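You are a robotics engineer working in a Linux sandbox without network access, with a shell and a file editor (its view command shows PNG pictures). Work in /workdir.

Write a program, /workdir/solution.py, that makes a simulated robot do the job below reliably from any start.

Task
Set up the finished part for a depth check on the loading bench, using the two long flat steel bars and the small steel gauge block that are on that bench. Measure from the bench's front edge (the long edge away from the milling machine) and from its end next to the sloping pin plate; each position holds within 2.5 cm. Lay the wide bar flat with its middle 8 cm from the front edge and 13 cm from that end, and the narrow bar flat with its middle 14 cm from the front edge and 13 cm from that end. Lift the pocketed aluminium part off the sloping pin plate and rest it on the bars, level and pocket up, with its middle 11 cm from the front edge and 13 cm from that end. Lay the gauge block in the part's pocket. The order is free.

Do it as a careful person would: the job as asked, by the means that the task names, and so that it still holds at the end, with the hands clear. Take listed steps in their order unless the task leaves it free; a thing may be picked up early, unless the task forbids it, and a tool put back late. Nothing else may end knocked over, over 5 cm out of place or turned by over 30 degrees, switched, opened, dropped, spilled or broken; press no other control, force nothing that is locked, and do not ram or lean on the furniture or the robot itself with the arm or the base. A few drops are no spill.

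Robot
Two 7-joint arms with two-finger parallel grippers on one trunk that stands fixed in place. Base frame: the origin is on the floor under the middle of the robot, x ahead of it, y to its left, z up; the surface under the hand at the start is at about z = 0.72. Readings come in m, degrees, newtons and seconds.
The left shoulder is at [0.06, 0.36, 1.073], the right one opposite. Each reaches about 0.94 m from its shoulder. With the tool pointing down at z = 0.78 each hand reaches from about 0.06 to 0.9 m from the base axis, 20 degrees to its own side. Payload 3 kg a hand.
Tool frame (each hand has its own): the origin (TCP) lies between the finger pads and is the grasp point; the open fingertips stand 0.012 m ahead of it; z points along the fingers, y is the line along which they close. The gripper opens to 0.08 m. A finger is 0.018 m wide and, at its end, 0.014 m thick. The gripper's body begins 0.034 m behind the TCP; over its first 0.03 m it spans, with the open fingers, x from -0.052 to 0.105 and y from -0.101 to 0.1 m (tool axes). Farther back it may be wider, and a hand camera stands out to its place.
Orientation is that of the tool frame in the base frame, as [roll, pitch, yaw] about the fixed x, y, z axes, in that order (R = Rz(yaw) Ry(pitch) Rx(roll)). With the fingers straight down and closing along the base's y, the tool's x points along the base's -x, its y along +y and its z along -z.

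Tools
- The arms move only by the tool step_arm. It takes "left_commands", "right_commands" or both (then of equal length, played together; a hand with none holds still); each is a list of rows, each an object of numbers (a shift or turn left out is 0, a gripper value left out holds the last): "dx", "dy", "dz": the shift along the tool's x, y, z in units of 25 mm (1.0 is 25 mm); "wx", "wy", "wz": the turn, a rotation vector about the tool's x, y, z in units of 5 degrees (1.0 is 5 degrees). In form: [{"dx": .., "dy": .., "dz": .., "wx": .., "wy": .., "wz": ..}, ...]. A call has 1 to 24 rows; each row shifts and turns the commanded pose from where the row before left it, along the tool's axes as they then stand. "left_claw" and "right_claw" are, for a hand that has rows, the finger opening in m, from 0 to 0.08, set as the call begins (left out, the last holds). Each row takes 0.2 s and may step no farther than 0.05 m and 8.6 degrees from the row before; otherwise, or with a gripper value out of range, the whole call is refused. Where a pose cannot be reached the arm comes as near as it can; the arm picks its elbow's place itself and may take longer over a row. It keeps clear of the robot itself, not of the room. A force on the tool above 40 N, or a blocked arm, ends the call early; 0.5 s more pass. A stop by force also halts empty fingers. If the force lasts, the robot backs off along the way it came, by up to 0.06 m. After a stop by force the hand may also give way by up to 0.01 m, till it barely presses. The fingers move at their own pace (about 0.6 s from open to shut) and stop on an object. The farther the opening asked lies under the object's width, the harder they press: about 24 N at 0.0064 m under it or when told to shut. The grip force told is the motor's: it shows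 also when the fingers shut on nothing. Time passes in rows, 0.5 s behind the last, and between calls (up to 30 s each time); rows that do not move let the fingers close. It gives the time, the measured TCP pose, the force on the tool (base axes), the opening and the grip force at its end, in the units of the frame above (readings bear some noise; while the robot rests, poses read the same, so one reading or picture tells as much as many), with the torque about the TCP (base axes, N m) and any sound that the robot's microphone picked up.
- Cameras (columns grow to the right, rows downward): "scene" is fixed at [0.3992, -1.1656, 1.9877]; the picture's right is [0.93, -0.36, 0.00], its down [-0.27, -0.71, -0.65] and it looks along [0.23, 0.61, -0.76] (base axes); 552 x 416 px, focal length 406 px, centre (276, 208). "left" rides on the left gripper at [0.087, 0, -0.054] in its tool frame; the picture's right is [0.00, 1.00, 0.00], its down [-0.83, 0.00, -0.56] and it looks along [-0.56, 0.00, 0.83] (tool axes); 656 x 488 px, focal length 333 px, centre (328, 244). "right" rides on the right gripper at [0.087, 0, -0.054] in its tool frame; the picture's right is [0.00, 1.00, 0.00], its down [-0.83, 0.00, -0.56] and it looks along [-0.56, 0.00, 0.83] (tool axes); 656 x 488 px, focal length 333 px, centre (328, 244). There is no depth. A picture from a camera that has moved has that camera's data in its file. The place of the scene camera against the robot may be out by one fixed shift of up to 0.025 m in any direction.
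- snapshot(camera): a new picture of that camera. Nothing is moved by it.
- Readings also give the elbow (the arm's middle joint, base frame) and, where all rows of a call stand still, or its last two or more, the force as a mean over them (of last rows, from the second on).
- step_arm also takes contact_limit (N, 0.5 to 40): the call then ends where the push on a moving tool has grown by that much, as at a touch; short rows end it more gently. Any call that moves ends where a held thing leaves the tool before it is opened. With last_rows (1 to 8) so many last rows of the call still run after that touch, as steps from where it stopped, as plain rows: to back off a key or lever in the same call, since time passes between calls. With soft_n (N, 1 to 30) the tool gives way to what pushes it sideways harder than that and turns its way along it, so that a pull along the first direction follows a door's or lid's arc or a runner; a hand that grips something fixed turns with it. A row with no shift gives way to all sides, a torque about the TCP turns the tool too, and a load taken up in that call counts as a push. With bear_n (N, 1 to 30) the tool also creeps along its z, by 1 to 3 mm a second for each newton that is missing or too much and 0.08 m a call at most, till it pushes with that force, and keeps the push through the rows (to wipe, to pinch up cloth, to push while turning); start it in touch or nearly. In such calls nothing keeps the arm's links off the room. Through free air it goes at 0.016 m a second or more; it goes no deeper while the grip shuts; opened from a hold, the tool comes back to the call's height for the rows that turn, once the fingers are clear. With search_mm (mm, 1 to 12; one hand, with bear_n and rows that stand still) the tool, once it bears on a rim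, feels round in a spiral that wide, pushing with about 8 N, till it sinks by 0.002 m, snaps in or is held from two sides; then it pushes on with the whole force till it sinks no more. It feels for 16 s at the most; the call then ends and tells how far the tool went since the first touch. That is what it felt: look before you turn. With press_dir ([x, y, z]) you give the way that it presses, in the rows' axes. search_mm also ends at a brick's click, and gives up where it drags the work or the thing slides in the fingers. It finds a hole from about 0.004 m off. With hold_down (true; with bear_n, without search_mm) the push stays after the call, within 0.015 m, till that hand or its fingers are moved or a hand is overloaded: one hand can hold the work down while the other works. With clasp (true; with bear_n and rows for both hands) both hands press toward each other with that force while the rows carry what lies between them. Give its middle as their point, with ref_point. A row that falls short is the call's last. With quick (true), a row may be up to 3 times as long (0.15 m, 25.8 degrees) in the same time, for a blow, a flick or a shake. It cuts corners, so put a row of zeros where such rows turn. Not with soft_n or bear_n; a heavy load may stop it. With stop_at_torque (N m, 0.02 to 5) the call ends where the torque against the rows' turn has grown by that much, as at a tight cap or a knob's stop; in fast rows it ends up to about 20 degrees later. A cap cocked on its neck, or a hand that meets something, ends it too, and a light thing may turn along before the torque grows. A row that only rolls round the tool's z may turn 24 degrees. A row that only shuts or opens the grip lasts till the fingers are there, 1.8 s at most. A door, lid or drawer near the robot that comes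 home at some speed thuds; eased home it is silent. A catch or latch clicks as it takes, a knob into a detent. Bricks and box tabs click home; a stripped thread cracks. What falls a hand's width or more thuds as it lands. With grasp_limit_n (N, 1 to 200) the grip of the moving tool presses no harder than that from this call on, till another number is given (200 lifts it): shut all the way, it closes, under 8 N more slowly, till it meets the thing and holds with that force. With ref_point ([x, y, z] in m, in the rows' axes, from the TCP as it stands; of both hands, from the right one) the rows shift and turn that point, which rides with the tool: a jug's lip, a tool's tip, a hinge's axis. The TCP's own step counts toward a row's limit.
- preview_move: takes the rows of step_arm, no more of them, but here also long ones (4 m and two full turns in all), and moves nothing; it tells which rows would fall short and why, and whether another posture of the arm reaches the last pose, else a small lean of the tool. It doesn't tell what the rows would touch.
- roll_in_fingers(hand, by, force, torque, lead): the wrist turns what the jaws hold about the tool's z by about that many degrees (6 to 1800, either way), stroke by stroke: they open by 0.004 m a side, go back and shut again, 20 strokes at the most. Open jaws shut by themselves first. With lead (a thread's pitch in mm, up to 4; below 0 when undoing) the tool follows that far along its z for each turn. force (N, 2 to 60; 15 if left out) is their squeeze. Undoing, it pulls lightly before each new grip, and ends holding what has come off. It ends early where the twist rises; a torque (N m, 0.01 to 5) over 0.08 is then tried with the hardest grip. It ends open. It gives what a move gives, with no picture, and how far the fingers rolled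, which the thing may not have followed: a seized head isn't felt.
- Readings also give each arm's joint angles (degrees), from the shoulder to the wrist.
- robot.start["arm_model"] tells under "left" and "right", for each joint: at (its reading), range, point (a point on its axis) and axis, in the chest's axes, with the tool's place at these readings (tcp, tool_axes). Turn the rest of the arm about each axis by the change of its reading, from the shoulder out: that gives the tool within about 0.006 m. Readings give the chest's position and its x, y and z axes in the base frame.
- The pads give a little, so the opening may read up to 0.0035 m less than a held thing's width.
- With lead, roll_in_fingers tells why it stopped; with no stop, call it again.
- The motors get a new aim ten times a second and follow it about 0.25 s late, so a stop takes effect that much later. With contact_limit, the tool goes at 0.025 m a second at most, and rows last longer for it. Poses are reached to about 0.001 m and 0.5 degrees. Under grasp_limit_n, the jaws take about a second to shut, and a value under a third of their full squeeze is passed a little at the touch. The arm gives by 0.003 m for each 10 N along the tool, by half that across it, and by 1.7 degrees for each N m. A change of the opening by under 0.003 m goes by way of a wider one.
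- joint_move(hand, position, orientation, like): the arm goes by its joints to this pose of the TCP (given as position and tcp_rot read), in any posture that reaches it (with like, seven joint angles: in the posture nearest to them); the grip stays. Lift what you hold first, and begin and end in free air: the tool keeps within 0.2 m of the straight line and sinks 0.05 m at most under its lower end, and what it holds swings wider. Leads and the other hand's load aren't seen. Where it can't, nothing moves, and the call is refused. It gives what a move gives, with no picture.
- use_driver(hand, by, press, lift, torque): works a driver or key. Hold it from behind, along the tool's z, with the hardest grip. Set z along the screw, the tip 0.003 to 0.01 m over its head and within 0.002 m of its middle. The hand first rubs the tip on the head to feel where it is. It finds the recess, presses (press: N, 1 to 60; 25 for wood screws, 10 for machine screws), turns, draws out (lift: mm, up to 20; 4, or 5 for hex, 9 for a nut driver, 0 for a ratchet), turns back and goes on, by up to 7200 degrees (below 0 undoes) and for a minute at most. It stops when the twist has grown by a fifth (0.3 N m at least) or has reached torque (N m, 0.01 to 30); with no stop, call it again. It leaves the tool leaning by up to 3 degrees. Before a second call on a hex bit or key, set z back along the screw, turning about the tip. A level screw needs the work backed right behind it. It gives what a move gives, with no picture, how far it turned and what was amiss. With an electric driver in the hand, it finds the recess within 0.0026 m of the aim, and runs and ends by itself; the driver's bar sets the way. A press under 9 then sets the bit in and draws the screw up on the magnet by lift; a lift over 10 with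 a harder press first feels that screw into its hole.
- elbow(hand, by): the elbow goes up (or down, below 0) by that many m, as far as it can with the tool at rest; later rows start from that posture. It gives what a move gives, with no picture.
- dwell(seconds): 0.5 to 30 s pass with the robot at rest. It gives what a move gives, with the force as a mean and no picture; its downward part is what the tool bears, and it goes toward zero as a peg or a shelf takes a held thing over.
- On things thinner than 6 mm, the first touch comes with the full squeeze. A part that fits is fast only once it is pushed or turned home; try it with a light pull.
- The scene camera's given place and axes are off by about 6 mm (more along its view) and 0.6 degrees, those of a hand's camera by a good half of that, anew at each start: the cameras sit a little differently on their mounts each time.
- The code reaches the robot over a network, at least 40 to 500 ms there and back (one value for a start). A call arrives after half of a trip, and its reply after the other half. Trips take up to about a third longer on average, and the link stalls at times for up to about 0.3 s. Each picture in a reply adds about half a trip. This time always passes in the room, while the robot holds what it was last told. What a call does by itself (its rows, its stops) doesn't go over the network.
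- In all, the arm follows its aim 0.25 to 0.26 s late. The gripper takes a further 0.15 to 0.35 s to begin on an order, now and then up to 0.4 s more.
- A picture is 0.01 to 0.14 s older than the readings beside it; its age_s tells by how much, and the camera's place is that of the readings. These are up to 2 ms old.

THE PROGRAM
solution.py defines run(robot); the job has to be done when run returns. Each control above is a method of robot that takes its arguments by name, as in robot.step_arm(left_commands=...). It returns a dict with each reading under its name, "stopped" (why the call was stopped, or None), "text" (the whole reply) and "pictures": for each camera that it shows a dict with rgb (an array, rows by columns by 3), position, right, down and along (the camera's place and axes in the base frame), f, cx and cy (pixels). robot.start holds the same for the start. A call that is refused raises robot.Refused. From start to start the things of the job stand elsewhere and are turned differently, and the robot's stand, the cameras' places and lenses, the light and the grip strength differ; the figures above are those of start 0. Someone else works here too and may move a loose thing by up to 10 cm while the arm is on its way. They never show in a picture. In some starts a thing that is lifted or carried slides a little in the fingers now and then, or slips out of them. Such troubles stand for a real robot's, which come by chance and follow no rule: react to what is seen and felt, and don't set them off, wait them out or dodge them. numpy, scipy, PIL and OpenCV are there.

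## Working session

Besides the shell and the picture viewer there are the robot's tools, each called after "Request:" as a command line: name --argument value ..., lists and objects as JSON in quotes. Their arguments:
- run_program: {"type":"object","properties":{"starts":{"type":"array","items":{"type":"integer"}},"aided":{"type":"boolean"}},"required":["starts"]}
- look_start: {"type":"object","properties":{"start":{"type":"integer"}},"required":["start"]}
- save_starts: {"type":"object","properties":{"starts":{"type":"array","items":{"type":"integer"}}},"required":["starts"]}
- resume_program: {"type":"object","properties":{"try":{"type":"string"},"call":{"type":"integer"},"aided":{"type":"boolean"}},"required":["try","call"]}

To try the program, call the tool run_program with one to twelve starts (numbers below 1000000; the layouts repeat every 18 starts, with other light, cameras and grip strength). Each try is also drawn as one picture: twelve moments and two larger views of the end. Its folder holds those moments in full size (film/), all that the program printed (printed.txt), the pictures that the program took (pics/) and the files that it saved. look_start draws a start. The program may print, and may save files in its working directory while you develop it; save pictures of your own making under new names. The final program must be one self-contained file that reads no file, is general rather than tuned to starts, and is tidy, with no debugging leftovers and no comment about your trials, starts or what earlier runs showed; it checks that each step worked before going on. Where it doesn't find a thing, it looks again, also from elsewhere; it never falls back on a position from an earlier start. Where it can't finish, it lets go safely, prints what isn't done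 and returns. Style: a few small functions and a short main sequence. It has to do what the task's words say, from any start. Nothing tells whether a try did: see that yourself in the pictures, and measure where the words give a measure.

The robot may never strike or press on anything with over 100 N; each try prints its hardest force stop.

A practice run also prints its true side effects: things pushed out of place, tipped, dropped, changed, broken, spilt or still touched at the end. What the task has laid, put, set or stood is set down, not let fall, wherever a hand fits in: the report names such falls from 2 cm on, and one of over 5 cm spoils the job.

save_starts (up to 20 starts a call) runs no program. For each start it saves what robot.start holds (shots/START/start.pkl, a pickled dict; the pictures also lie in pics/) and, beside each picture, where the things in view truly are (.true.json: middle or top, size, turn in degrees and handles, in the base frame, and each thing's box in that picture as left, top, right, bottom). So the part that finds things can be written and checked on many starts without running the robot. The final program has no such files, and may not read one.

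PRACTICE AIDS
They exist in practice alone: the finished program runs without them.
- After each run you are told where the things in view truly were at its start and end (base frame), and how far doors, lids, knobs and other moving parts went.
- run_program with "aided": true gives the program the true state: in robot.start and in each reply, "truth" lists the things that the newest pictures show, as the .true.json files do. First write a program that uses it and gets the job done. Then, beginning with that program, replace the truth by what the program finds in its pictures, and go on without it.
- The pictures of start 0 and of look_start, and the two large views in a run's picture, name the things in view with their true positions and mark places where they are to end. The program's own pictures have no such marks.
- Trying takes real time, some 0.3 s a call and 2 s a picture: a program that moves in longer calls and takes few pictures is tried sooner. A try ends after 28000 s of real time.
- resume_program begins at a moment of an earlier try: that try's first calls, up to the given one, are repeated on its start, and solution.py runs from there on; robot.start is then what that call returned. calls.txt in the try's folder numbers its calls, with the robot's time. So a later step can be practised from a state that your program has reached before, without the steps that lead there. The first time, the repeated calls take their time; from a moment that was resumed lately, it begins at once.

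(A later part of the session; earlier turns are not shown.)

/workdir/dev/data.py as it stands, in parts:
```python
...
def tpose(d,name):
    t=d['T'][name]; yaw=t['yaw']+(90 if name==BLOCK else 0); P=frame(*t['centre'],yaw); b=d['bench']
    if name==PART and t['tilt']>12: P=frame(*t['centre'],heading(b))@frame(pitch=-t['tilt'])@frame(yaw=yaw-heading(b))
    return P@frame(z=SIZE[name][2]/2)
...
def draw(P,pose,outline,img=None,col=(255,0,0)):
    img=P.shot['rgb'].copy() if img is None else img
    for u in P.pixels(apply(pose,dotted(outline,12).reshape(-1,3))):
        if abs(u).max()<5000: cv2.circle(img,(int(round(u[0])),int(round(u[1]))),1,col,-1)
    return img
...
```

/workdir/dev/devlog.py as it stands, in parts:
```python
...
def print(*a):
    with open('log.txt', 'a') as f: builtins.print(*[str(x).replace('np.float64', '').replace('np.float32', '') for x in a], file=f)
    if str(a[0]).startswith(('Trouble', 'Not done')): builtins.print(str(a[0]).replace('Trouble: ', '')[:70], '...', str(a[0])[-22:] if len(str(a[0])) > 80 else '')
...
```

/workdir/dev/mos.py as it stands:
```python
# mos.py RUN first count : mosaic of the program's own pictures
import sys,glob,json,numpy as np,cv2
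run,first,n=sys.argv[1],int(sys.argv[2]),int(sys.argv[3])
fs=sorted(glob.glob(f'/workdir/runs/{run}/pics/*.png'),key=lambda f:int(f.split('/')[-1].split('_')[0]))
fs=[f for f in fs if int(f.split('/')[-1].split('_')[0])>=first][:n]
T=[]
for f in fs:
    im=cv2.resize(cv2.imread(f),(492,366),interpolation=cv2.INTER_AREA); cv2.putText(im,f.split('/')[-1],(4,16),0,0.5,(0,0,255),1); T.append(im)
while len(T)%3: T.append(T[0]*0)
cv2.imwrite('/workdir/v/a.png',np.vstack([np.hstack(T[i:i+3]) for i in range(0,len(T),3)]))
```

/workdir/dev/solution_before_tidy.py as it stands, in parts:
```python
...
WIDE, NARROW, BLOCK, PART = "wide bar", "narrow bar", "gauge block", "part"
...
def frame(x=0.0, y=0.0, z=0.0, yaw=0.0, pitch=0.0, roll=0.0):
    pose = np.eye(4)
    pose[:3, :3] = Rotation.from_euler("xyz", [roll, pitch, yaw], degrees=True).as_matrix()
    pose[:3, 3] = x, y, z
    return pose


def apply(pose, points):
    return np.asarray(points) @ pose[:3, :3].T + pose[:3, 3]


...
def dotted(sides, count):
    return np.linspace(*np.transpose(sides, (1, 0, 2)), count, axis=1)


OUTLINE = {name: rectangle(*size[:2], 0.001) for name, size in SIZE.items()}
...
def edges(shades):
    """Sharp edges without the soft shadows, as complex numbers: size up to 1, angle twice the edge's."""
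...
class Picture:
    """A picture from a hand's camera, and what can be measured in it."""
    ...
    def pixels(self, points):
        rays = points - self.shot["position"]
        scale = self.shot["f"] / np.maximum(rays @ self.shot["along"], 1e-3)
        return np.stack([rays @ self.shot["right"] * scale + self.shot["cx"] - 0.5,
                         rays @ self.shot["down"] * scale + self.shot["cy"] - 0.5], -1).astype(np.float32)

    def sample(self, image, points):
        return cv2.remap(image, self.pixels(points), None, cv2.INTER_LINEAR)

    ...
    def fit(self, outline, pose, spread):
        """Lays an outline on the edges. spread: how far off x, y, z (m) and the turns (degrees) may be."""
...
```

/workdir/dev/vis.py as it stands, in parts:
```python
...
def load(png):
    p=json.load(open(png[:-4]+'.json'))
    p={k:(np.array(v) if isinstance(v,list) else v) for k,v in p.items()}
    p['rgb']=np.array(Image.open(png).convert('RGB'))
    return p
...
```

```bash
cd /workdir; ls runs/022_start6005/pics | grep png | sort -n | tr '\n' ' '; python3 dev/mos.py 022_start6005 95 15;  cp v/a.png v/b.png; grep -v "step_arm$\|snapshot$\|preview_move$" runs/022_start115/calls.txt | head; ls runs/022_start115/pics | grep png | sort -n | tr '\n' ' '; cat runs/022_start115/printed.txt
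```

```text
000_left.png 000_right.png 000_scene.png 003_right.png 007_right.png 016_left.png 021_left.png 026_left.png 032_right.png 036_right.png 040_right.png 043_right.png 047_right.png 051_right.png 054_right.png 059_right.png 081_right.png 084_right.png 091_right.png 097_right.png 100_right.png 105_right.png 122_right.png 125_right.png 130_right.png 146_right.png 149_right.png 153_right.png 169_right.png 173_right.png 177_right.png 183_right.png 186_right.png 190_right.png 209_right.png 212_right.png 219_left.png 228_right.png 248_right.png 251_right.png 257_right.png 263_right.png 266_right.png 272_right.png 278_right.png 282_right.png 287_right.png 307_right.png 310_right.png 186 377.3 s joint_move
286 589.8 s joint_move
000_left.png 000_right.png 000_scene.png 004_right.png 007_right.png 016_left.png 021_left.png 026_left.png 033_right.png 037_right.png 041_right.png 045_right.png 049_right.png 052_right.png 056_right.png 062_right.png 088_left.png 096_right.png 100_right.png 105_right.png 108_right.png 112_right.png 115_right.png 120_right.png 145_left.png 153_right.png 157_right.png 160_right.png 163_right.png 168_right.png 187_right.png 190_right.png 194_right.png 214_left.png 222_right.png 228_right.png 231_right.png 234_right.png 239_right.png 257_right.png 260_right.png 268_left.png 277_right.png 294_left.png 300_right.png 303_right.png 306_right.png 311_left.png 319_right.png 335_left.png 340_right.png 343_right.png 348_right.png 353_left.png 358_left.png 381_right.png 384_right.png 388_right.png 406_right.png 409_right.png Trouble: the wide bar slipped out
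Trouble: the wide bar slipped out
Trouble: the right arm stopped: stopped in row 19 (right hand): the held thing left the tool; the commanded pose is now the measured one
Trouble: the right arm stopped: stopped in row 7 (right hand): the held thing left the tool; the commanded pose is now the measured one
Trouble: the right arm stopped: stopped in row 10 (right hand): the held thing left the tool; the commanded pose is now the measured one
Done: the part rests on the bars, the block in its pocket.
```

View /workdir/v/b.png

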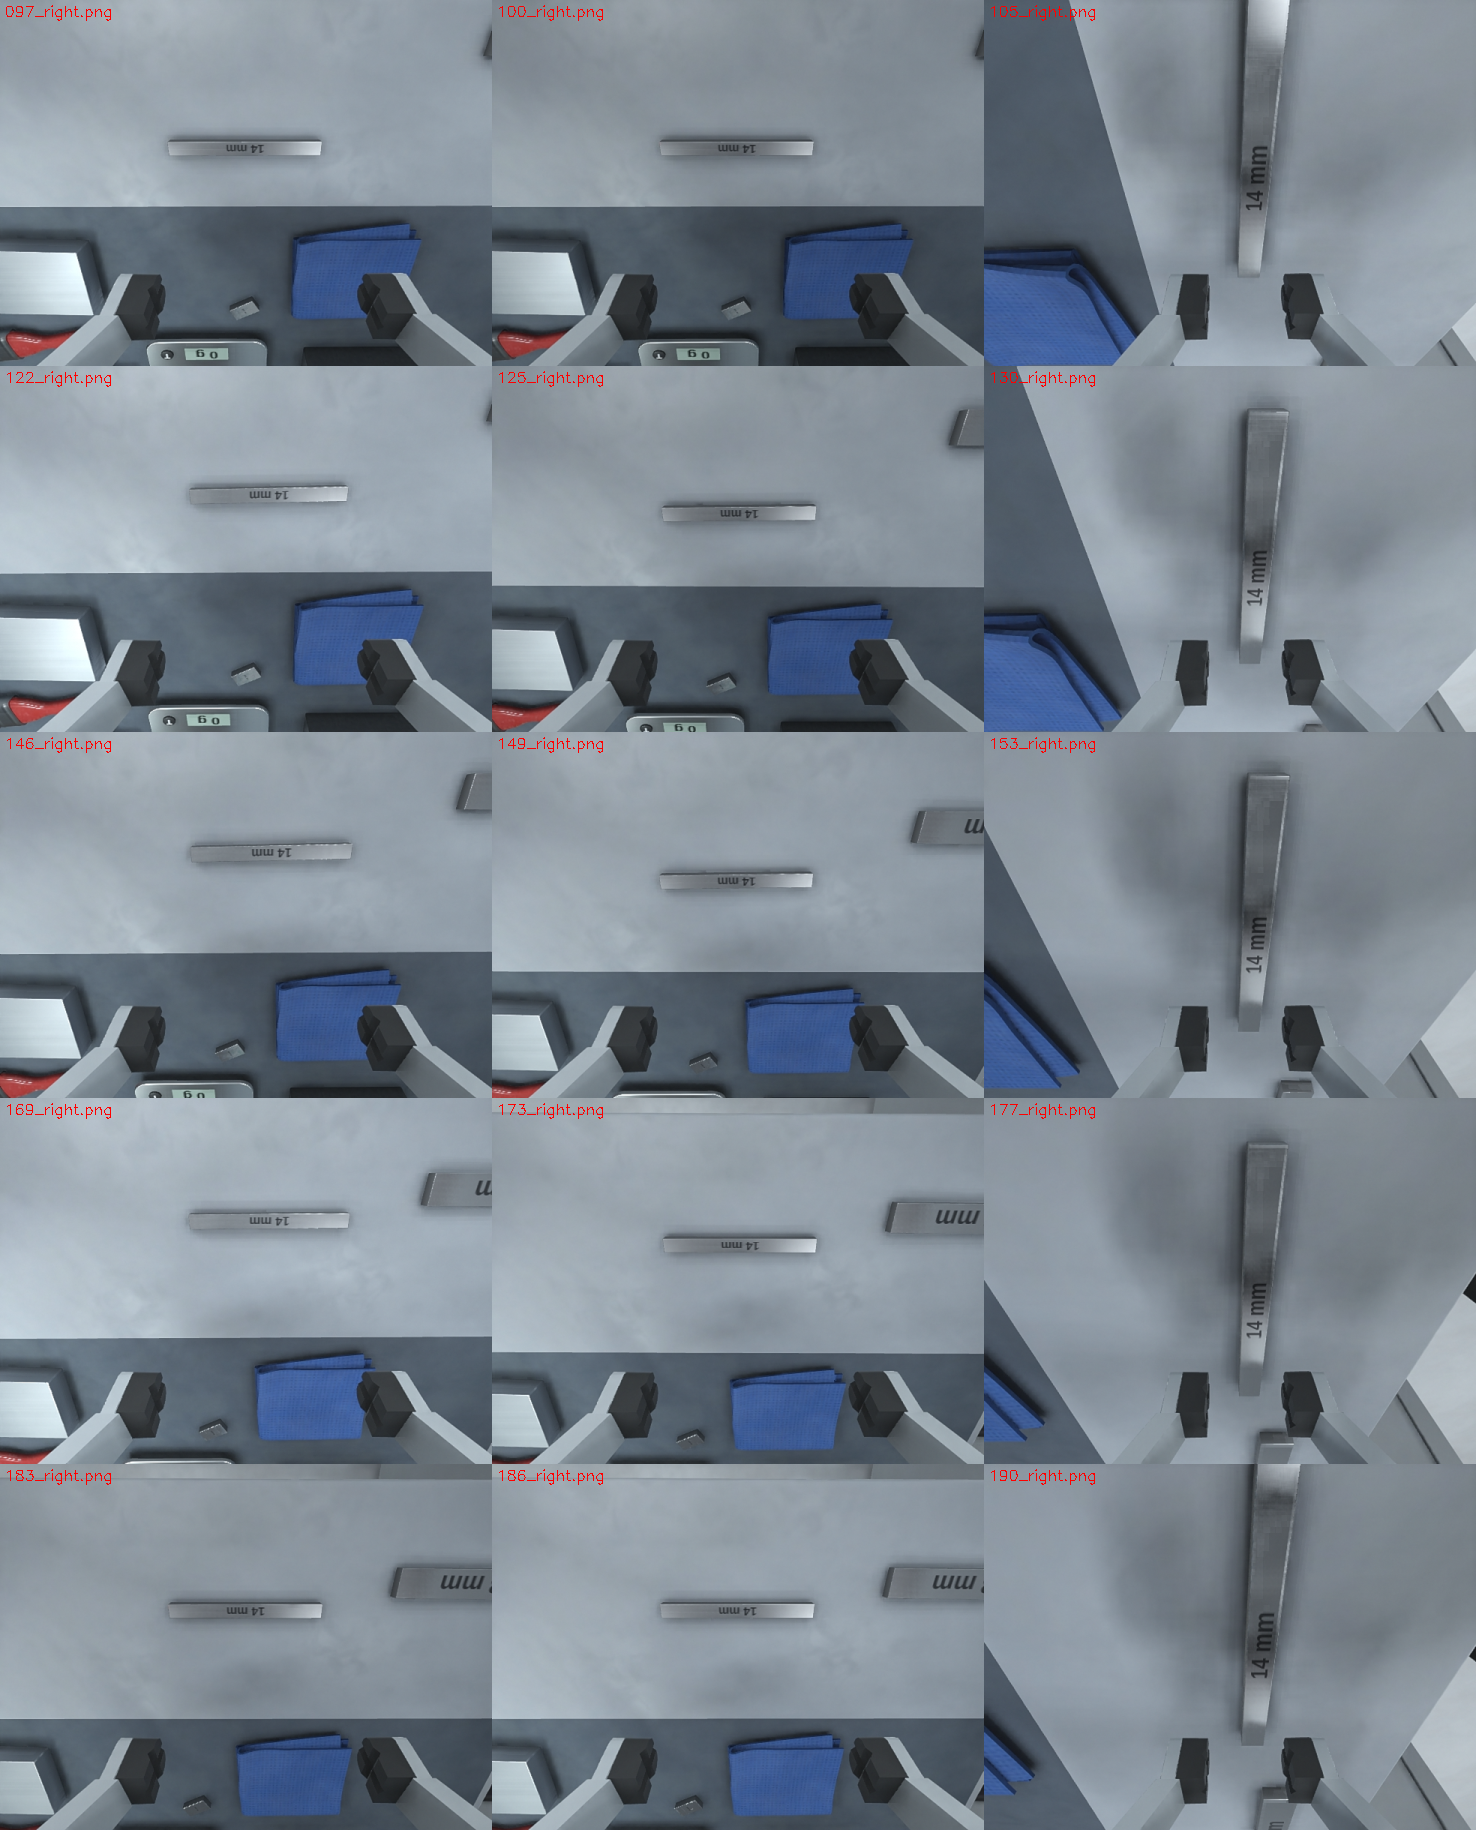

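```bash
cd /workdir; cat dev/data.py | head -40; python3 - <<'EOF'
import cv2,numpy as np,json
T=[]
for r,f in (('022_start6005','000_right'),('022_start115','000_left'),('022_start114','000_right')):
    im=cv2.imread(f'runs/{r}/pics/{f}.png'); c=json.load(open(f'runs/{r}/pics/{f}.json')); print(c['f'],c['cx'],c['cy'])
    T.append(cv2.resize(im[320:488,40:616],None,fx=2.5,fy=2.5,interpolation=cv2.INTER_CUBIC))
cv2.imwrite('v/a.png',np.vstack(T))
EOF
```

```text
import sys,glob,pickle,time; sys.path.insert(0,'/workdir/dev')
from vis import mosaic
for f in ('p0_head','p1_arm','p2_see'): exec(open(f'/workdir/dev/{f}.py').read())
def tt(things):
    T = {}
    for t in things or []:
        n = t['name']
        if n == 'steel parallel': n = 'wide bar' if t['size'][1] > 0.02 else 'narrow bar'
        T[{'loading bench top': 'bench', 'milled part': 'part'}.get(n, n)] = t
    return T
def rec(f):
    d=pickle.load(open(f,'rb')); p=d['pic']; p['rgb']=cv2.imdecode(p.pop('png'),1); d['T']=T=tt(d['truth']); d['f']=f
    d['P']=Picture(p,p['tool'],p['opening'])
    if 'bench' in T: d['bench']=frame(*T['bench']['top'],T['bench']['yaw']+90)@frame(-0.35,0.6)
    return d
def tpose(d,name):
    t=d['T'][name]; yaw=t['yaw']+(90 if name==BLOCK else 0); P=frame(*t['centre'],yaw); b=d['bench']
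    if name==PART and t['tilt']>12: P=frame(*t['centre'],heading(b))@frame(pitch=-t['tilt'])@frame(yaw=yaw-heading(b))
    return P@frame(z=SIZE[name][2]/2)
def recs(tags,pat='00[5-7]*'):
    for f in sorted(glob.glob(f'/workdir/runs/{pat}/k*.pkl')):
        if pickle.load(open(f,'rb'))['tag'].startswith(tags): yield rec(f)
def draw(P,pose,outline,img=None,col=(255,0,0)):
    img=P.shot['rgb'].copy() if img is None else img
    for u in P.pixels(apply(pose,dotted(outline,12).reshape(-1,3))):
        if abs(u).max()<5000: cv2.circle(img,(int(round(u[0])),int(round(u[1]))),1,col,-1)
    return img
def err(tp,x):
    e=inv(tp)@x
    return np.array([*e[:3,3]*1000,wrap(heading(e),180),np.degrees(np.arccos(min(1,e[2,2])))])
332.8 328.0 244.0
332.8 328.0 244.0
332.8 328.0 244.0
```

View /workdir/v/a.png

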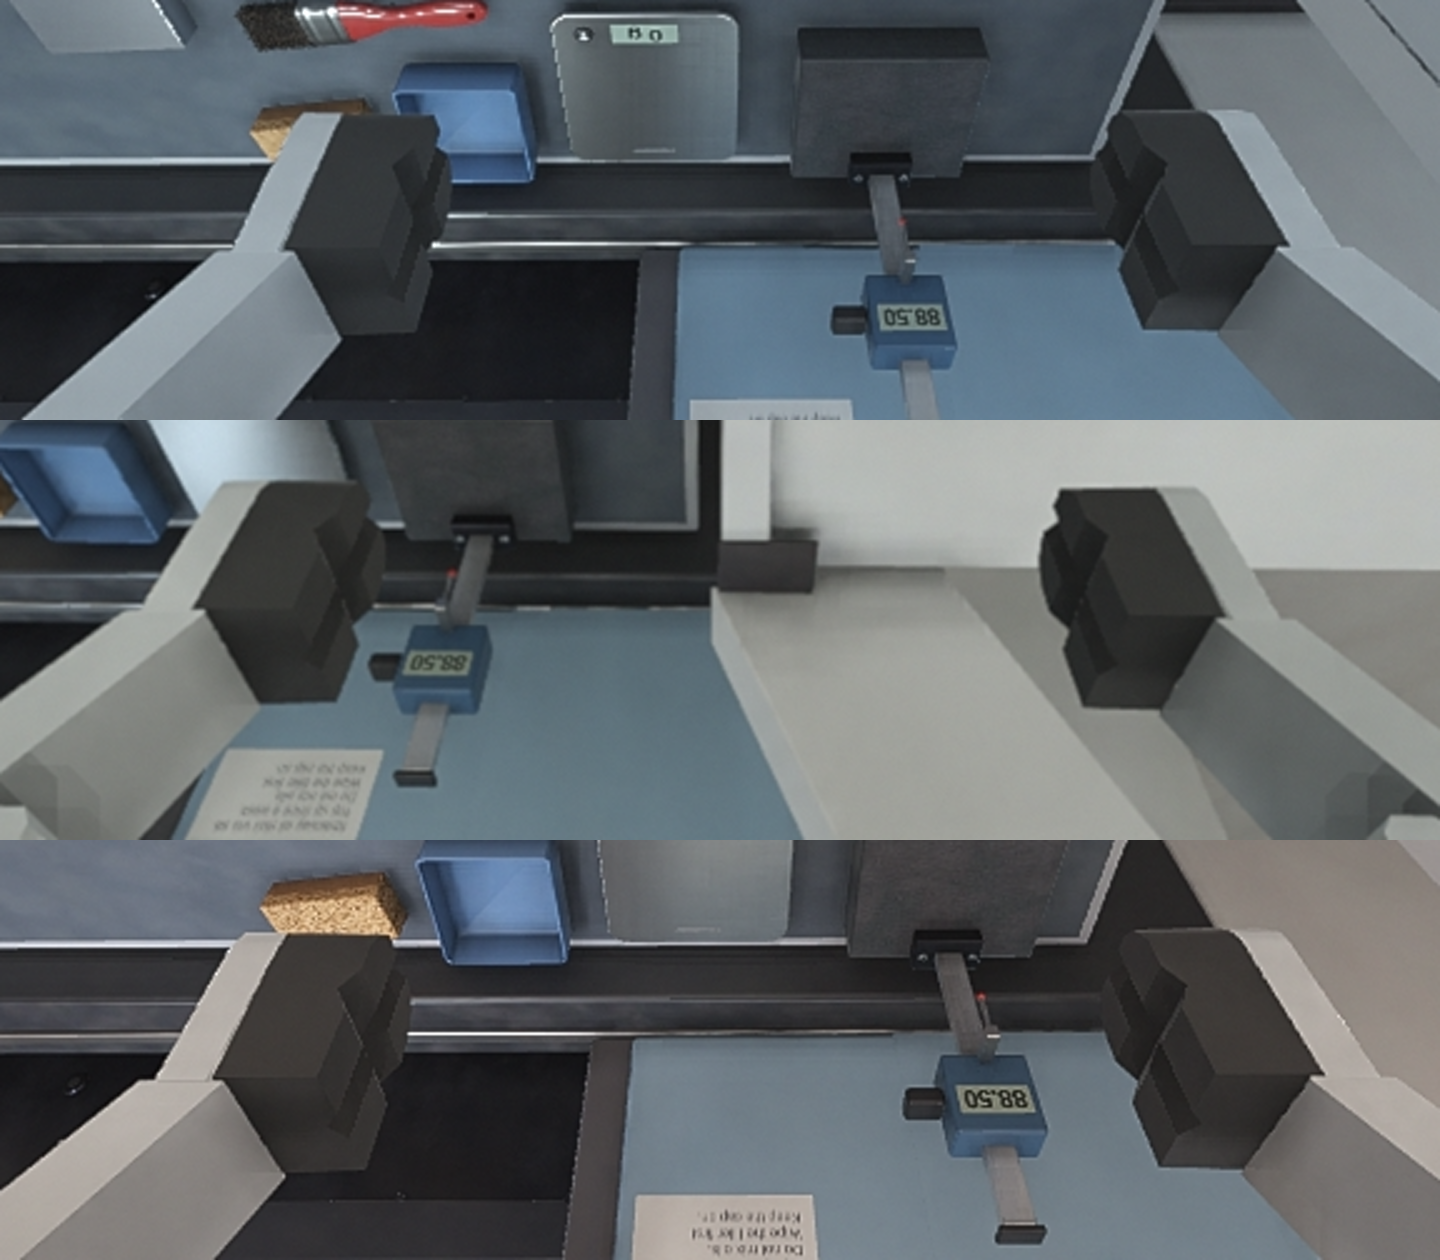

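```bash
cd /workdir; cat > dev/t19.py <<'EOF'
from data import *
import json
MOUNT=np.eye(4)
d=pickle.load(open('/workdir/shots/'+sorted(__import__('os').listdir('/workdir/shots'))[0]+'/start.pkl','rb'))
s=d['pictures']['right']; tool=frame(*d['right_position'],*d['right_tcp_rot'][::-1])
cam=np.eye(4); cam[:3]=np.transpose([s[k] for k in ('right','down','along','position')]); MOUNT=inv(tool)@cam
def back(u,v,x):
    u,v=40+u/2.5,320+v/2.5
    r=MOUNT[:3,:3]@[(u-328)/332.8,(v-244)/332.8,1]; return MOUNT[:3,3]+r*(x-MOUNT[0,3])/r[0]
def starts():
    for f in sorted(glob.glob('/workdir/runs/*/pics/000_[lr]*t.json')):
        if 'true' in f: continue
        c={k:np.array(v) for k,v in json.load(open(f)).items()}; c['rgb']=cv2.imread(f[:-4]+'png')[...,::-1].copy()
        cam=np.eye(4); cam[:3]=np.transpose([c[k] for k in ('right','down','along','position')])
        yield f,c,cam@inv(MOUNT)
if __name__=='__main__':
    print(MOUNT.round(4))
    for name,a,b,x in (('A',(287,95),(1245,95),.009),('A',(217,237),(1322,233),.009),('B',(230,243),(1310,238),.009),('B',(288,332),(1245,325),-.009),('C',(100,358),(1440,345),.009)):
        l,r=back(*a,x),back(*b,x); print(name,l.round(4),r.round(4),'half',((r[1]-l[1])/2-0.04).round(4))
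    print(len(list(starts())))
EOF
cd dev; python3 t19.py
```

```text
[[ 6.000e-04 -8.261e-01 -5.635e-01  8.720e-02]
 [ 1.000e+00 -1.000e-04  1.100e-03  9.000e-04]
 [-1.000e-03 -5.635e-01  8.261e-01 -5.400e-02]
 [ 0.000e+00  0.000e+00  0.000e+00  1.000e+00]]
A [ 0.009  -0.0471  0.0045] [0.009  0.0593 0.0045] half 0.0132
A [ 0.009  -0.0469 -0.0114] [ 0.009   0.0585 -0.0111] half 0.0127
B [ 0.009  -0.0454 -0.012 ] [ 0.009   0.0571 -0.0116] half 0.0112
B [-0.009  -0.0452 -0.0119] [-0.009   0.0575 -0.0113] half 0.0113
C [ 0.009  -0.0516 -0.0218] [ 0.009   0.0628 -0.0209] half 0.0172
88
```

```bash
cd /workdir/dev; cat > t20.py <<'EOF'
from t19 import *
def all_pics():
    seen=set()
    for r in sorted(glob.glob('/workdir/runs/0*')):
        st=r.split('start')[-1]
        for f in sorted(glob.glob(r+'/k*.pkl'))[:6]:
            d=pickle.load(open(f,'rb'))
            if 'side' not in d or 'png' not in d['pic']: continue
            key=(st,d['side'])
            if key in seen or d['pic']['opening']<0.079: continue
            seen.add(key); p=d['pic']; p['rgb']=cv2.imdecode(p.pop('png'),1)
            cam=np.eye(4); cam[:3]=np.transpose([p[k] for k in ('right','down','along','position')])
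            yield key,p,cam@inv(MOUNT)
    for f,c,tool in starts():
        key=(f.split('start')[1].split('/')[0],f.split('_')[-1][:-5])
        if key not in seen: seen.add(key); yield key,c,tool
def outline(E,opening=0.08):
    return [[(x,side*(opening/2+y),z) for x,y,z in e] for side in (-1,1) for e in E]
E0=np.array([((.009,.013,.0035),(.009,.0128,-.0105)),((.008,.0112,-.0118),(-.008,.0112,-.0118)),((.009,.0118,-.0125),(.009,.0172,-.0213))])
if __name__=='__main__':
    out=[];D=[]
    for key,p,tool in all_pics():
        P=Picture(p,tool,1.0); s,pose=P.fit(outline(E0),tool,(0.005,0.005,0.005,0,0,0))
        e=(inv(tool)@pose)[:3,3]*1000; out.append([s,*e]); D.append((key,p,tool,pose))
    out=np.array(out); print(len(out),np.percentile(out[:,0],[0,2,10,50,90]).round(2),out[:,1:].mean(0).round(2),out[:,1:].std(0).round(2),abs(out[:,1:]).max(0))
    pickle.dump((D,out),open('/tmp/fing.pkl','wb'))
    T=[]
    for i in [*np.argsort(out[:,0])[:6],0,1]:
        key,p,tool,pose=D[i]; P=Picture(p,tool,1.0); T.append(draw(P,pose,outline(E0))[320:,40:616])
    cv2.imwrite('/workdir/v/a.png',np.vstack([np.hstack(T[i:i+2]) for i in range(0,8,2)])[...,::-1])
EOF
OMP_NUM_THREADS=1 python3 t20.py
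```

```text
174 [0.14 0.17 0.24 0.45 0.5 ] [-3.36  1.68  6.24] [3.47 2.6  4.7 ] [11.52259859 10.14742117 14.68550449]
```

View /workdir/v/a.png

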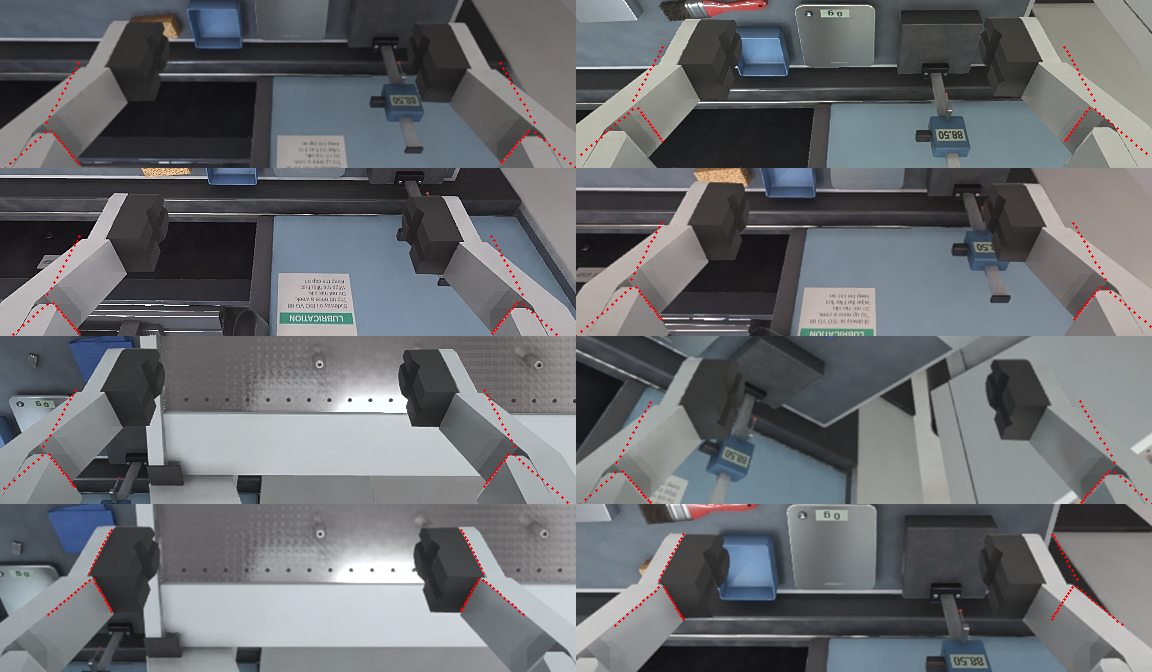

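```bash
cd /workdir/dev; cat > t21.py <<'EOF'
from t20 import *
from scipy.optimize import minimize
D,out=pickle.load(open('/tmp/fing.pkl','rb'))
a=np.arctan2(0.5635,0.8261)
NOM=np.array([[0,-np.cos(a),-np.sin(a),0.087],[1,0,0,0],[0,-np.sin(a),np.cos(a),-0.054],[0,0,0,1]])
good=out[:,0]>0.36; m=np.median(out[good,1:],0)/1000; print(good.sum(),m)
E=E0+[m[0],0,m[2]]
Ps=[]
for key,p,tool,pose in D:
    cam=tool@MOUNT; tool=cam@inv(NOM); Ps.append((key,Picture(p,tool,1.0),tool))
def fitall(E):
    R=[]
    for key,P,tool in Ps:
        s,pose=max((P.fit(outline(E),tool@frame(0,y,z),(0.004,0.004,0.004,0,0,0)) for y in (-0.003,0.003) for z in (-0.003,0.003)),key=lambda r:r[0])
        R.append([s,*(inv(tool)@pose)[:3,3]])
    return np.array(R)
R=fitall(E); print(np.percentile(R[:,0],[0,2,10,50,90]).round(2),(R[:,1:].mean(0)*1e3).round(2),(R[:,1:].std(0)*1e3).round(2),(abs(R[:,1:]).max(0)*1e3).round(1))
# mean edge picture after alignment: project on the plane x = const of the model
m=R[:,1:].mean(0); E=E+[m[0],0,m[2]]; R[:,1:]-=[m[0],0,m[2]]
pickle.dump((E,R,[k for k,_,_ in Ps]),open('/tmp/fing2.pkl','wb')); print(E.round(4))
T=[]
for i in [*np.argsort(R[:,0])[:6],0,1]:
    key,P,tool=Ps[i]; T.append(draw(P,tool@frame(*R[i,1:]),outline(E))[320:,40:616])
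cv2.imwrite('/workdir/v/a.png',np.vstack([np.hstack(T[i:i+2]) for i in range(0,8,2)])[...,::-1])
EOF
OMP_NUM_THREADS=1 python3 t21.py
```

```text
145 [-0.00421583  0.00146616  0.00786036]
[0.32 0.36 0.41 0.46 0.51] [-0.85  0.33  0.45] [3.1  2.28 3.79] [9.1 6.9 9.5]
[[[ 0.0039  0.013   0.0118]
  [ 0.0039  0.0128 -0.0022]]

 [[ 0.0029  0.0112 -0.0035]
  [-0.0131  0.0112 -0.0035]]

 [[ 0.0039  0.0118 -0.0042]
  [ 0.0039  0.0172 -0.013 ]]]
```

View /workdir/v/a.png

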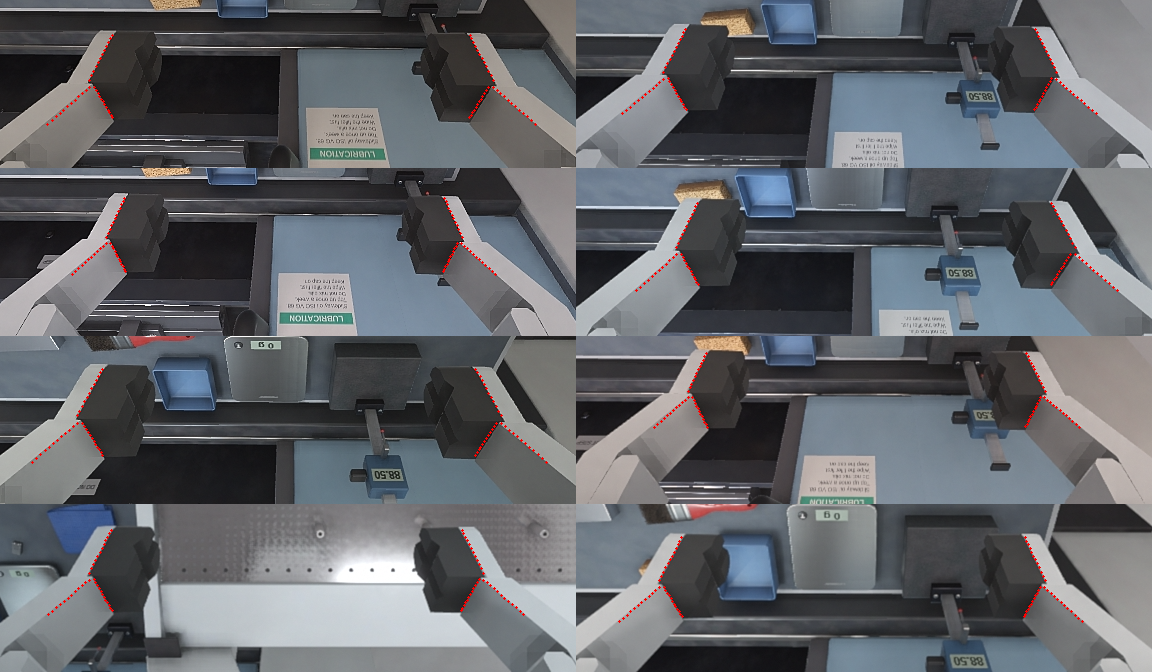

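```bash
cd /workdir/dev; cat > t22.py <<'EOF'
from t20 import *
from scipy.optimize import minimize
D,out=pickle.load(open('/tmp/fing.pkl','rb')); E,R,keys=pickle.load(open('/tmp/fing2.pkl','rb'))
a=np.arctan2(0.5635,0.8261)
NOM=np.array([[0,-np.cos(a),-np.sin(a),0.087],[1,0,0,0],[0,-np.sin(a),np.cos(a),-0.054],[0,0,0,1]])
k=0.078/(0.087-0.0039); c=np.array([0.087,-0.04,-0.054]); E=c+(E-c)*k; print(E.round(4))
Ps=[(Picture(p,tool@MOUNT@inv(NOM),1.0),tool@MOUNT@inv(NOM)) for key,p,tool,pose in D[::3]]; R=R[::3]
poses=[t@frame(*r[1:]*k) for (P,t),r in zip(Ps,R)]
def side_score(e):
    s=0
    for (P,t),pose in zip(Ps,poses):
        pts=apply(pose,dotted(outline([e]),12)); u=P.pixels(pts); d=np.exp(2j*np.angle((u[:,-1]-u[:,0])@(1,1j)))
        s+=(P.sample(P.edges[0.7],pts)@(1,1j)/d[:,None]).real.mean()
    return s/len(Ps)
for it in range(3):
    fits=[P.fit(outline(E),pose,(0.001,0.001,0.001,0.3,0.3,0.3)) for (P,t),pose in zip(Ps,poses)]; poses=[f[1] for f in fits]
    print(np.percentile([f[0] for f in fits],[0,10,50]).round(3))
    for j in range(3):
        def mk(v): e=E[j].copy(); e[:,1]+=v*1e-3; return e
        r=minimize(lambda v:-side_score(mk(v)),[0,0],method='Nelder-Mead',options=dict(initial_simplex=[[0,0],[.3,0],[0,.3]],xatol=.02,fatol=1e-3)); E[j]=mk(r.x); print(j,r.x.round(2),round(-r.fun,3))
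print(E.round(4).tolist())
EOF
OMP_NUM_THREADS=1 python3 t22.py; python3 - <<'EOF'
import sys; sys.path.insert(0,'/workdir/dev')
from data import *
for r in ('019_start77','019_start78','019_start80'):
    for f in sorted(glob.glob(f'/workdir/runs/{r}/k*.pkl'))[:7]:
        d=pickle.load(open(f,'rb')); p=d['pic']
        cam=np.eye(4); cam[:3]=np.transpose([p[k] for k in ('right','down','along','position')])
        m=inv(p['tool'])@cam; print(r,d['side'],(m[:3,3]*1000).round(1),m[:3,2].round(4),p['f'],p['opening'])
EOF
```

```text
[[[ 0.009   0.0097  0.0078]
  [ 0.009   0.0096 -0.0054]]

 [[ 0.0081  0.0081 -0.0066]
  [-0.0069  0.0081 -0.0066]]

 [[ 0.009   0.0086 -0.0072]
  [ 0.009   0.0137 -0.0155]]]
[0.487 0.499 0.53 ]
0 [-0.17  0.01] 0.573
1 [ 0.11 -0.08] 0.546
2 [-0.03  0.23] 0.536
[0.511 0.526 0.555]
0 [0. 0.] 0.577
1 [0. 0.] 0.547
2 [0.01 0.01] 0.538
[0.511 0.527 0.555]
0 [0. 0.] 0.578
1 [0. 0.] 0.547
2 [0.01 0.02] 0.538
[[[0.009, 0.0096, 0.0078], [0.009, 0.0096, -0.0054]], [[0.0081, 0.0082, -0.0066], [-0.0069, 0.008, -0.0066]], [[0.009, 0.0086, -0.0072], [0.009, 0.014, -0.0155]]]
019_start77 right [ 86.2  -0.7 -53.8] [-5.635e-01  6.000e-04  8.261e-01] 332.8 0.0799
019_start77 right [ 86.2  -1.  -54.1] [-5.640e-01  7.000e-04  8.257e-01] 332.8 0.0799
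019_start77 left [ 85.8   0.5 -53.9] [-5.638e-01  5.000e-04  8.259e-01] 332.8 0.0801
019_start77 left [ 86.2   0.3 -54.6] [-0.5626  0.0011  0.8268] 332.8 0.0801
019_start77 left [ 86.2   0.4 -54.6] [-5.638e-01 -2.000e-04  8.259e-01] 332.8 0.0801
019_start77 right [ 83.5  -0.9 -49.8] [-5.631e-01  4.000e-04  8.263e-01] 332.8 0.0799
019_start77 right [ 83.6  -1.1 -49.6] [-5.628e-01  4.000e-04  8.266e-01] 332.8 0.0799
019_start78 right [ 87.1  -0.7 -53.7] [-5.616e-01  3.000e-04  8.274e-01] 332.8 0.0798
019_start78 right [ 87.2  -0.8 -53.1] [-5.612e-01  7.000e-04  8.276e-01] 332.8 0.0798
019_start78 left [ 85.9  -0.3 -53.7] [-0.5613  0.0016  0.8277] 332.8 0.0797
019_start78 left [ 81.8  -0.2 -48.4] [-5.607e-01  7.000e-04  8.280e-01] 332.8 0.0797
019_start78 left [ 82.6  -0.5 -48.8] [-5.619e-01  4.000e-04  8.273e-01] 332.8 0.0797
019_start78 right [ 86.4  -0.8 -52.9] [-0.5613  0.0018  0.8275] 332.8 0.0798
019_start78 right [ 86.9  -0.9 -53. ] [-5.629e-01  5.000e-04  8.265e-01] 332.8 0.0798
019_start80 right [ 86.3  -0.7 -51.5] [-5.622e-01  1.000e-04  8.271e-01] 332.8 0.08
019_start80 right [ 86.   -0.9 -51.1] [-5.617e-01  8.000e-04  8.273e-01] 332.8 0.08
019_start80 left [ 85.9  -0.9 -54.6] [-5.621e-01  5.000e-04  8.270e-01] 332.8 0.0801
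019_start80 left [ 84.7  -1.3 -52.9] [-0.562   0.0011  0.8271] 332.8 0.0801
019_start80 left [ 84.6  -0.9 -52.9] [-5.629e-01  3.000e-04  8.264e-01] 332.8 0.0801
019_start80 right [ 92.6  -0.5 -59.8] [-0.5633  0.001   0.8264] 332.8 0.08
019_start80 right [ 92.2  -0.7 -59.7] [-0.5623  0.0009  0.8269] 332.8 0.08
```

```bash
cd /workdir/dev; cat > t23.py <<'EOF'
from t20 import *
E=(((0.009, 0.0096, 0.0078), (0.009, 0.0096, -0.0054)), ((0.008, 0.0081, -0.0066), (-0.007, 0.0081, -0.0066)), ((0.009, 0.0086, -0.0072), (0.009, 0.014, -0.0155)))
res=[]; cal=[]
for r in sorted(glob.glob('/workdir/runs/01[4589]*')+glob.glob('/workdir/runs/020*'))[int(sys.argv[1])::2]:
    C={}; seen=set()
    for f in sorted(glob.glob(r+'/k*.pkl'))[:45]:
        d=pickle.load(open(f,'rb')); side=d['side']; tag=d['tag']
        if side in C and (not tag.startswith(('near','inspect')) or (tag,side) in seen): continue
        d=rec(f); p=d['pic']; tool=p['tool']
        if side not in C:
            P=Picture(p,tool,1.0)
            s,pose=max((P.fit(outline(E,p['opening']),tool@frame(0,y,z),(0.004,0.004,0.004,0.3,0.3,0.3)) for y in (-0.003,0.003) for z in (-0.003,0.003)),key=lambda r:r[0])
            s,pose=P.fit(outline(E,p['opening']),pose,(0.001,0.001,0.001,0.3,0.3,0.3))
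            C[side]=(apply(inv(tool),p['position']),-(inv(tool)@pose)[:3,3]); cal.append([s,*C[side][1]])
            continue
        name=tag.split(' ',1)[1]
        if name not in d['T'] or 'bench' not in d: continue
        if d['T'][name]['tilt']>1 and name!=PART: continue
        tp=tpose(d,name); u=d['P'].pixels(tp[:3,3])
        if not (60<u[0]<600 and 40<u[1]<380): continue
        seen.add((tag,side)); row=[]
        for pos in (p['position'],apply(tool,C[side][0]+C[side][1])):
            d['P'].shot=dict(p,position=pos)
            s,x=d['P'].fit(OUTLINE[name],tp,(0.005,0.005,0.005,0,0,1)); row+=[s,*((x-tp)[:3,3]*1000),(x-tp)[:3,3]@tool[:3,1]*1000]
        res.append((r[14:],tag,row))
pickle.dump((res,cal),open(f'/tmp/val{sys.argv[1]}.pkl','wb'))
EOF
export OMP_NUM_THREADS=1; python3 t23.py 0 & python3 t23.py 1; wait; python3 - <<'EOF'
import pickle,numpy as np
np.set_printoptions(suppress=True,linewidth=150)
res=[];cal=[]
for i in (0,1):
    a,b=pickle.load(open(f'/tmp/val{i}.pkl','rb')); res+=a; cal+=b
cal=np.array(cal); print(len(cal),np.sort(cal[:,0])[:6].round(2),(cal[:,1:].mean(0)*1e3).round(1))
for tag in sorted({t for _,t,_ in res}):
    R=np.array([r for n,t,r in res if t==tag and r[0]>0.25 and r[5]>0.25 and n>'018'])
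    print(f'{tag:22}',len(R),'old rms',np.sqrt((R[:,1:5]**2).mean(0)).round(1),'new mean',R[:,6:].mean(0).round(1),'sd',R[:,6:].std(0).round(1),'max lat',abs(R[:,4]).max().round(1),abs(R[:,9]).max().round(1))
EOF
```

```text
103 [0.49 0.5  0.5  0.51 0.51 0.51] [ 0.2 -0.3 -0.2]
inspect gauge block    32 old rms [2.9 2.6 4.6 2.5] new mean [-1.7 -0.   3.1 -0.1] sd [1.1 0.9 3.2 0.9] max lat 5.8 2.6
inspect narrow bar     32 old rms [2.6 2.6 2.3 2.6] new mean [-0.4  0.1 -1.1  0.1] sd [0.8 0.8 1.2 0.8] max lat 6.8 1.8
inspect part           59 old rms [3.  2.4 1.4 2.4] new mean [-0.3  0.3 -0.8  0.3] sd [0.6 0.6 0.7 0.6] max lat 5.5 1.4
inspect wide bar       31 old rms [2.7 2.4 1.7 2.4] new mean [-0.6  0.1 -0.5  0.1] sd [1.  0.8 1.4 0.9] max lat 4.8 1.7
near gauge block       25 old rms [3.4 3.1 1.3 3.3] new mean [0.5 0.3 0.  0.3] sd [1.5 1.5 1.  1.4] max lat 10.7 7.0
near narrow bar        30 old rms [3.1 2.4 3.1 3.1] new mean [ 0.   0.  -0.1 -0. ] sd [0.3 0.7 0.8 0.3] max lat 10.2 0.6
near part              30 old rms [2.4 2.1 0.8 2.4] new mean [-0.5  0.2 -0.2  0. ] sd [0.4 0.6 0.5 0.6] max lat 5.5 1.0
near wide bar          30 old rms [2.5 2.1 1.  2.5] new mean [-0.1 -0.6  0.1  0. ] sd [0.4 1.4 0.7 0.4] max lat 5.3 1.2
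```

```bash
cd /workdir; python3 - <<'EOF'
L=[l.split() for l in open('runs/022_start115/calls.txt')]
p=0;o=[]
for l in L:
    t=float(l[1]); o.append(f"{l[0]}:{ {'step_arm':'','snapshot':'S','preview_move':'P','joint_move':'J'}[l[3]]}{t-p:.1f}" if l[3]!='preview_move' else ''); p=t
print(' '.join(x for x in o[44:] if x))
EOF
python3 dev/mos.py 022_start115 56 12
```

```text
45:4.6 46:1.5 47:S0.3 48:1.6 49:4.2 50:1.1 51:1.4 52:1.0 53:1.5 54:2.2 55:3.3 56:1.1 57:4.1 58:2.7 59:2.0 60:2.5 61:1.8 62:1.8 63:5.7 64:1.6 66:3.5 67:1.0 68:S0.4 69:4.0 70:3.5 72:5.7 73:1.4 74:S0.4 76:3.5 77:S0.3 79:3.0 80:1.1 81:S0.4 83:3.0 84:S0.4 86:1.5 87:S0.3 89:3.0 90:S0.4 92:4.6 93:1.5 94:S0.3 95:1.4 96:4.7 97:1.1 98:2.4 99:1.1 100:1.4 101:2.3 102:3.1 103:1.0 104:3.0 105:2.1 106:2.0 107:2.5 108:1.9 109:2.1 110:5.6 111:1.5 112:1.1 114:3.5 115:1.0 116:S0.4 117:3.7 118:3.4 119:1.1 121:5.7 122:1.4 123:S0.4 125:3.8 126:S0.4 128:1.6 129:S0.4 131:3.8 132:S0.3 134:4.7 135:1.4 136:S0.4 137:1.4 138:3.9 139:1.1 140:2.4 141:1.1 142:1.4 143:1.5 144:1.5 145:1.0 146:4.0 147:2.0 148:2.5 149:1.2 151:1.4 152:4.9 153:S0.4 155:3.8 156:S0.4 158:4.9 159:1.4 160:S0.4 161:1.3 162:4.2 163:1.0 164:2.5 165:1.0 166:1.5 167:1.2 168:4.7 169:2.0 170:2.5 171:1.8 172:1.6 173:5.7 174:1.2 176:3.4 177:1.1 178:S0.3 179:3.7 180:3.4 181:1.1 183:5.7 184:1.4 185:S0.4 186:J6.4 188:5.6 189:1.1 190:S0.3 192:2.8 193:S0.4 195:2.3 196:S0.3 198:4.6 199:1.5 200:S0.3 201:1.4 202:4.1 203:1.1 204:2.4 205:1.1 206:1.4 207:1.1 208:3.5 209:1.0 210:4.1 211:2.1 212:2.2 213:1.4 215:1.5 216:4.6 217:S0.4 219:1.2 220:S0.4 221:6.8 222:1.5 223:1.0 225:3.5 226:1.0 227:S0.4 228:3.7 229:3.5 231:6.4 232:2.9 233:2.4 234:1.1 235:S0.3 236:1.4 237:4.2 238:1.1 239:2.6 240:1.1 241:1.4 242:2.3 243:2.0 244:2.5 245:1.8 246:1.8 247:5.8 248:2.7 250:3.7 251:S0.3 252:6.4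 254:5.6 255:1.5 256:S0.4 258:1.2 259:S0.4 261:3.7 262:S0.3 263:5.9 265:3.5 266:1.0 267:S0.4 268:3.9 269:3.4 271:5.8 272:3.0 273:1.7 274:S0.3 275:1.5 276:4.3 277:1.1 278:2.5 279:1.0 280:1.5 281:2.8 282:2.0 283:2.7 284:1.8 285:1.1 286:J5.1 288:3.8 289:S0.4 290:6.8 292:5.7 293:1.4 294:S0.4 296:1.3 297:S0.3 299:3.7 300:1.0 301:S0.4 302:5.8 304:3.9 305:1.1 306:S0.3 308:5.6 309:1.1 310:1.4 311:S0.4 312:1.4 313:4.6 314:1.1 315:2.4 316:1.1 317:1.5 318:2.0 319:3.9 320:4.2 321:1.1 322:4.0 323:2.0 324:2.5 325:1.2 326:3.1 327:5.6 328:1.1 330:5.7 331:1.5 332:S0.3 334:3.6 335:S0.5 337:1.7 338:1.4 339:S0.3 340:1.4 341:4.2 342:1.1 343:2.5 344:1.0 345:1.5 346:1.8 347:5.7 348:1.0 349:3.0 350:2.1 351:2.4 352:1.3 354:1.8 355:1.5 356:S0.3 358:1.0 359:S0.3 360:6.5 361:1.4
```

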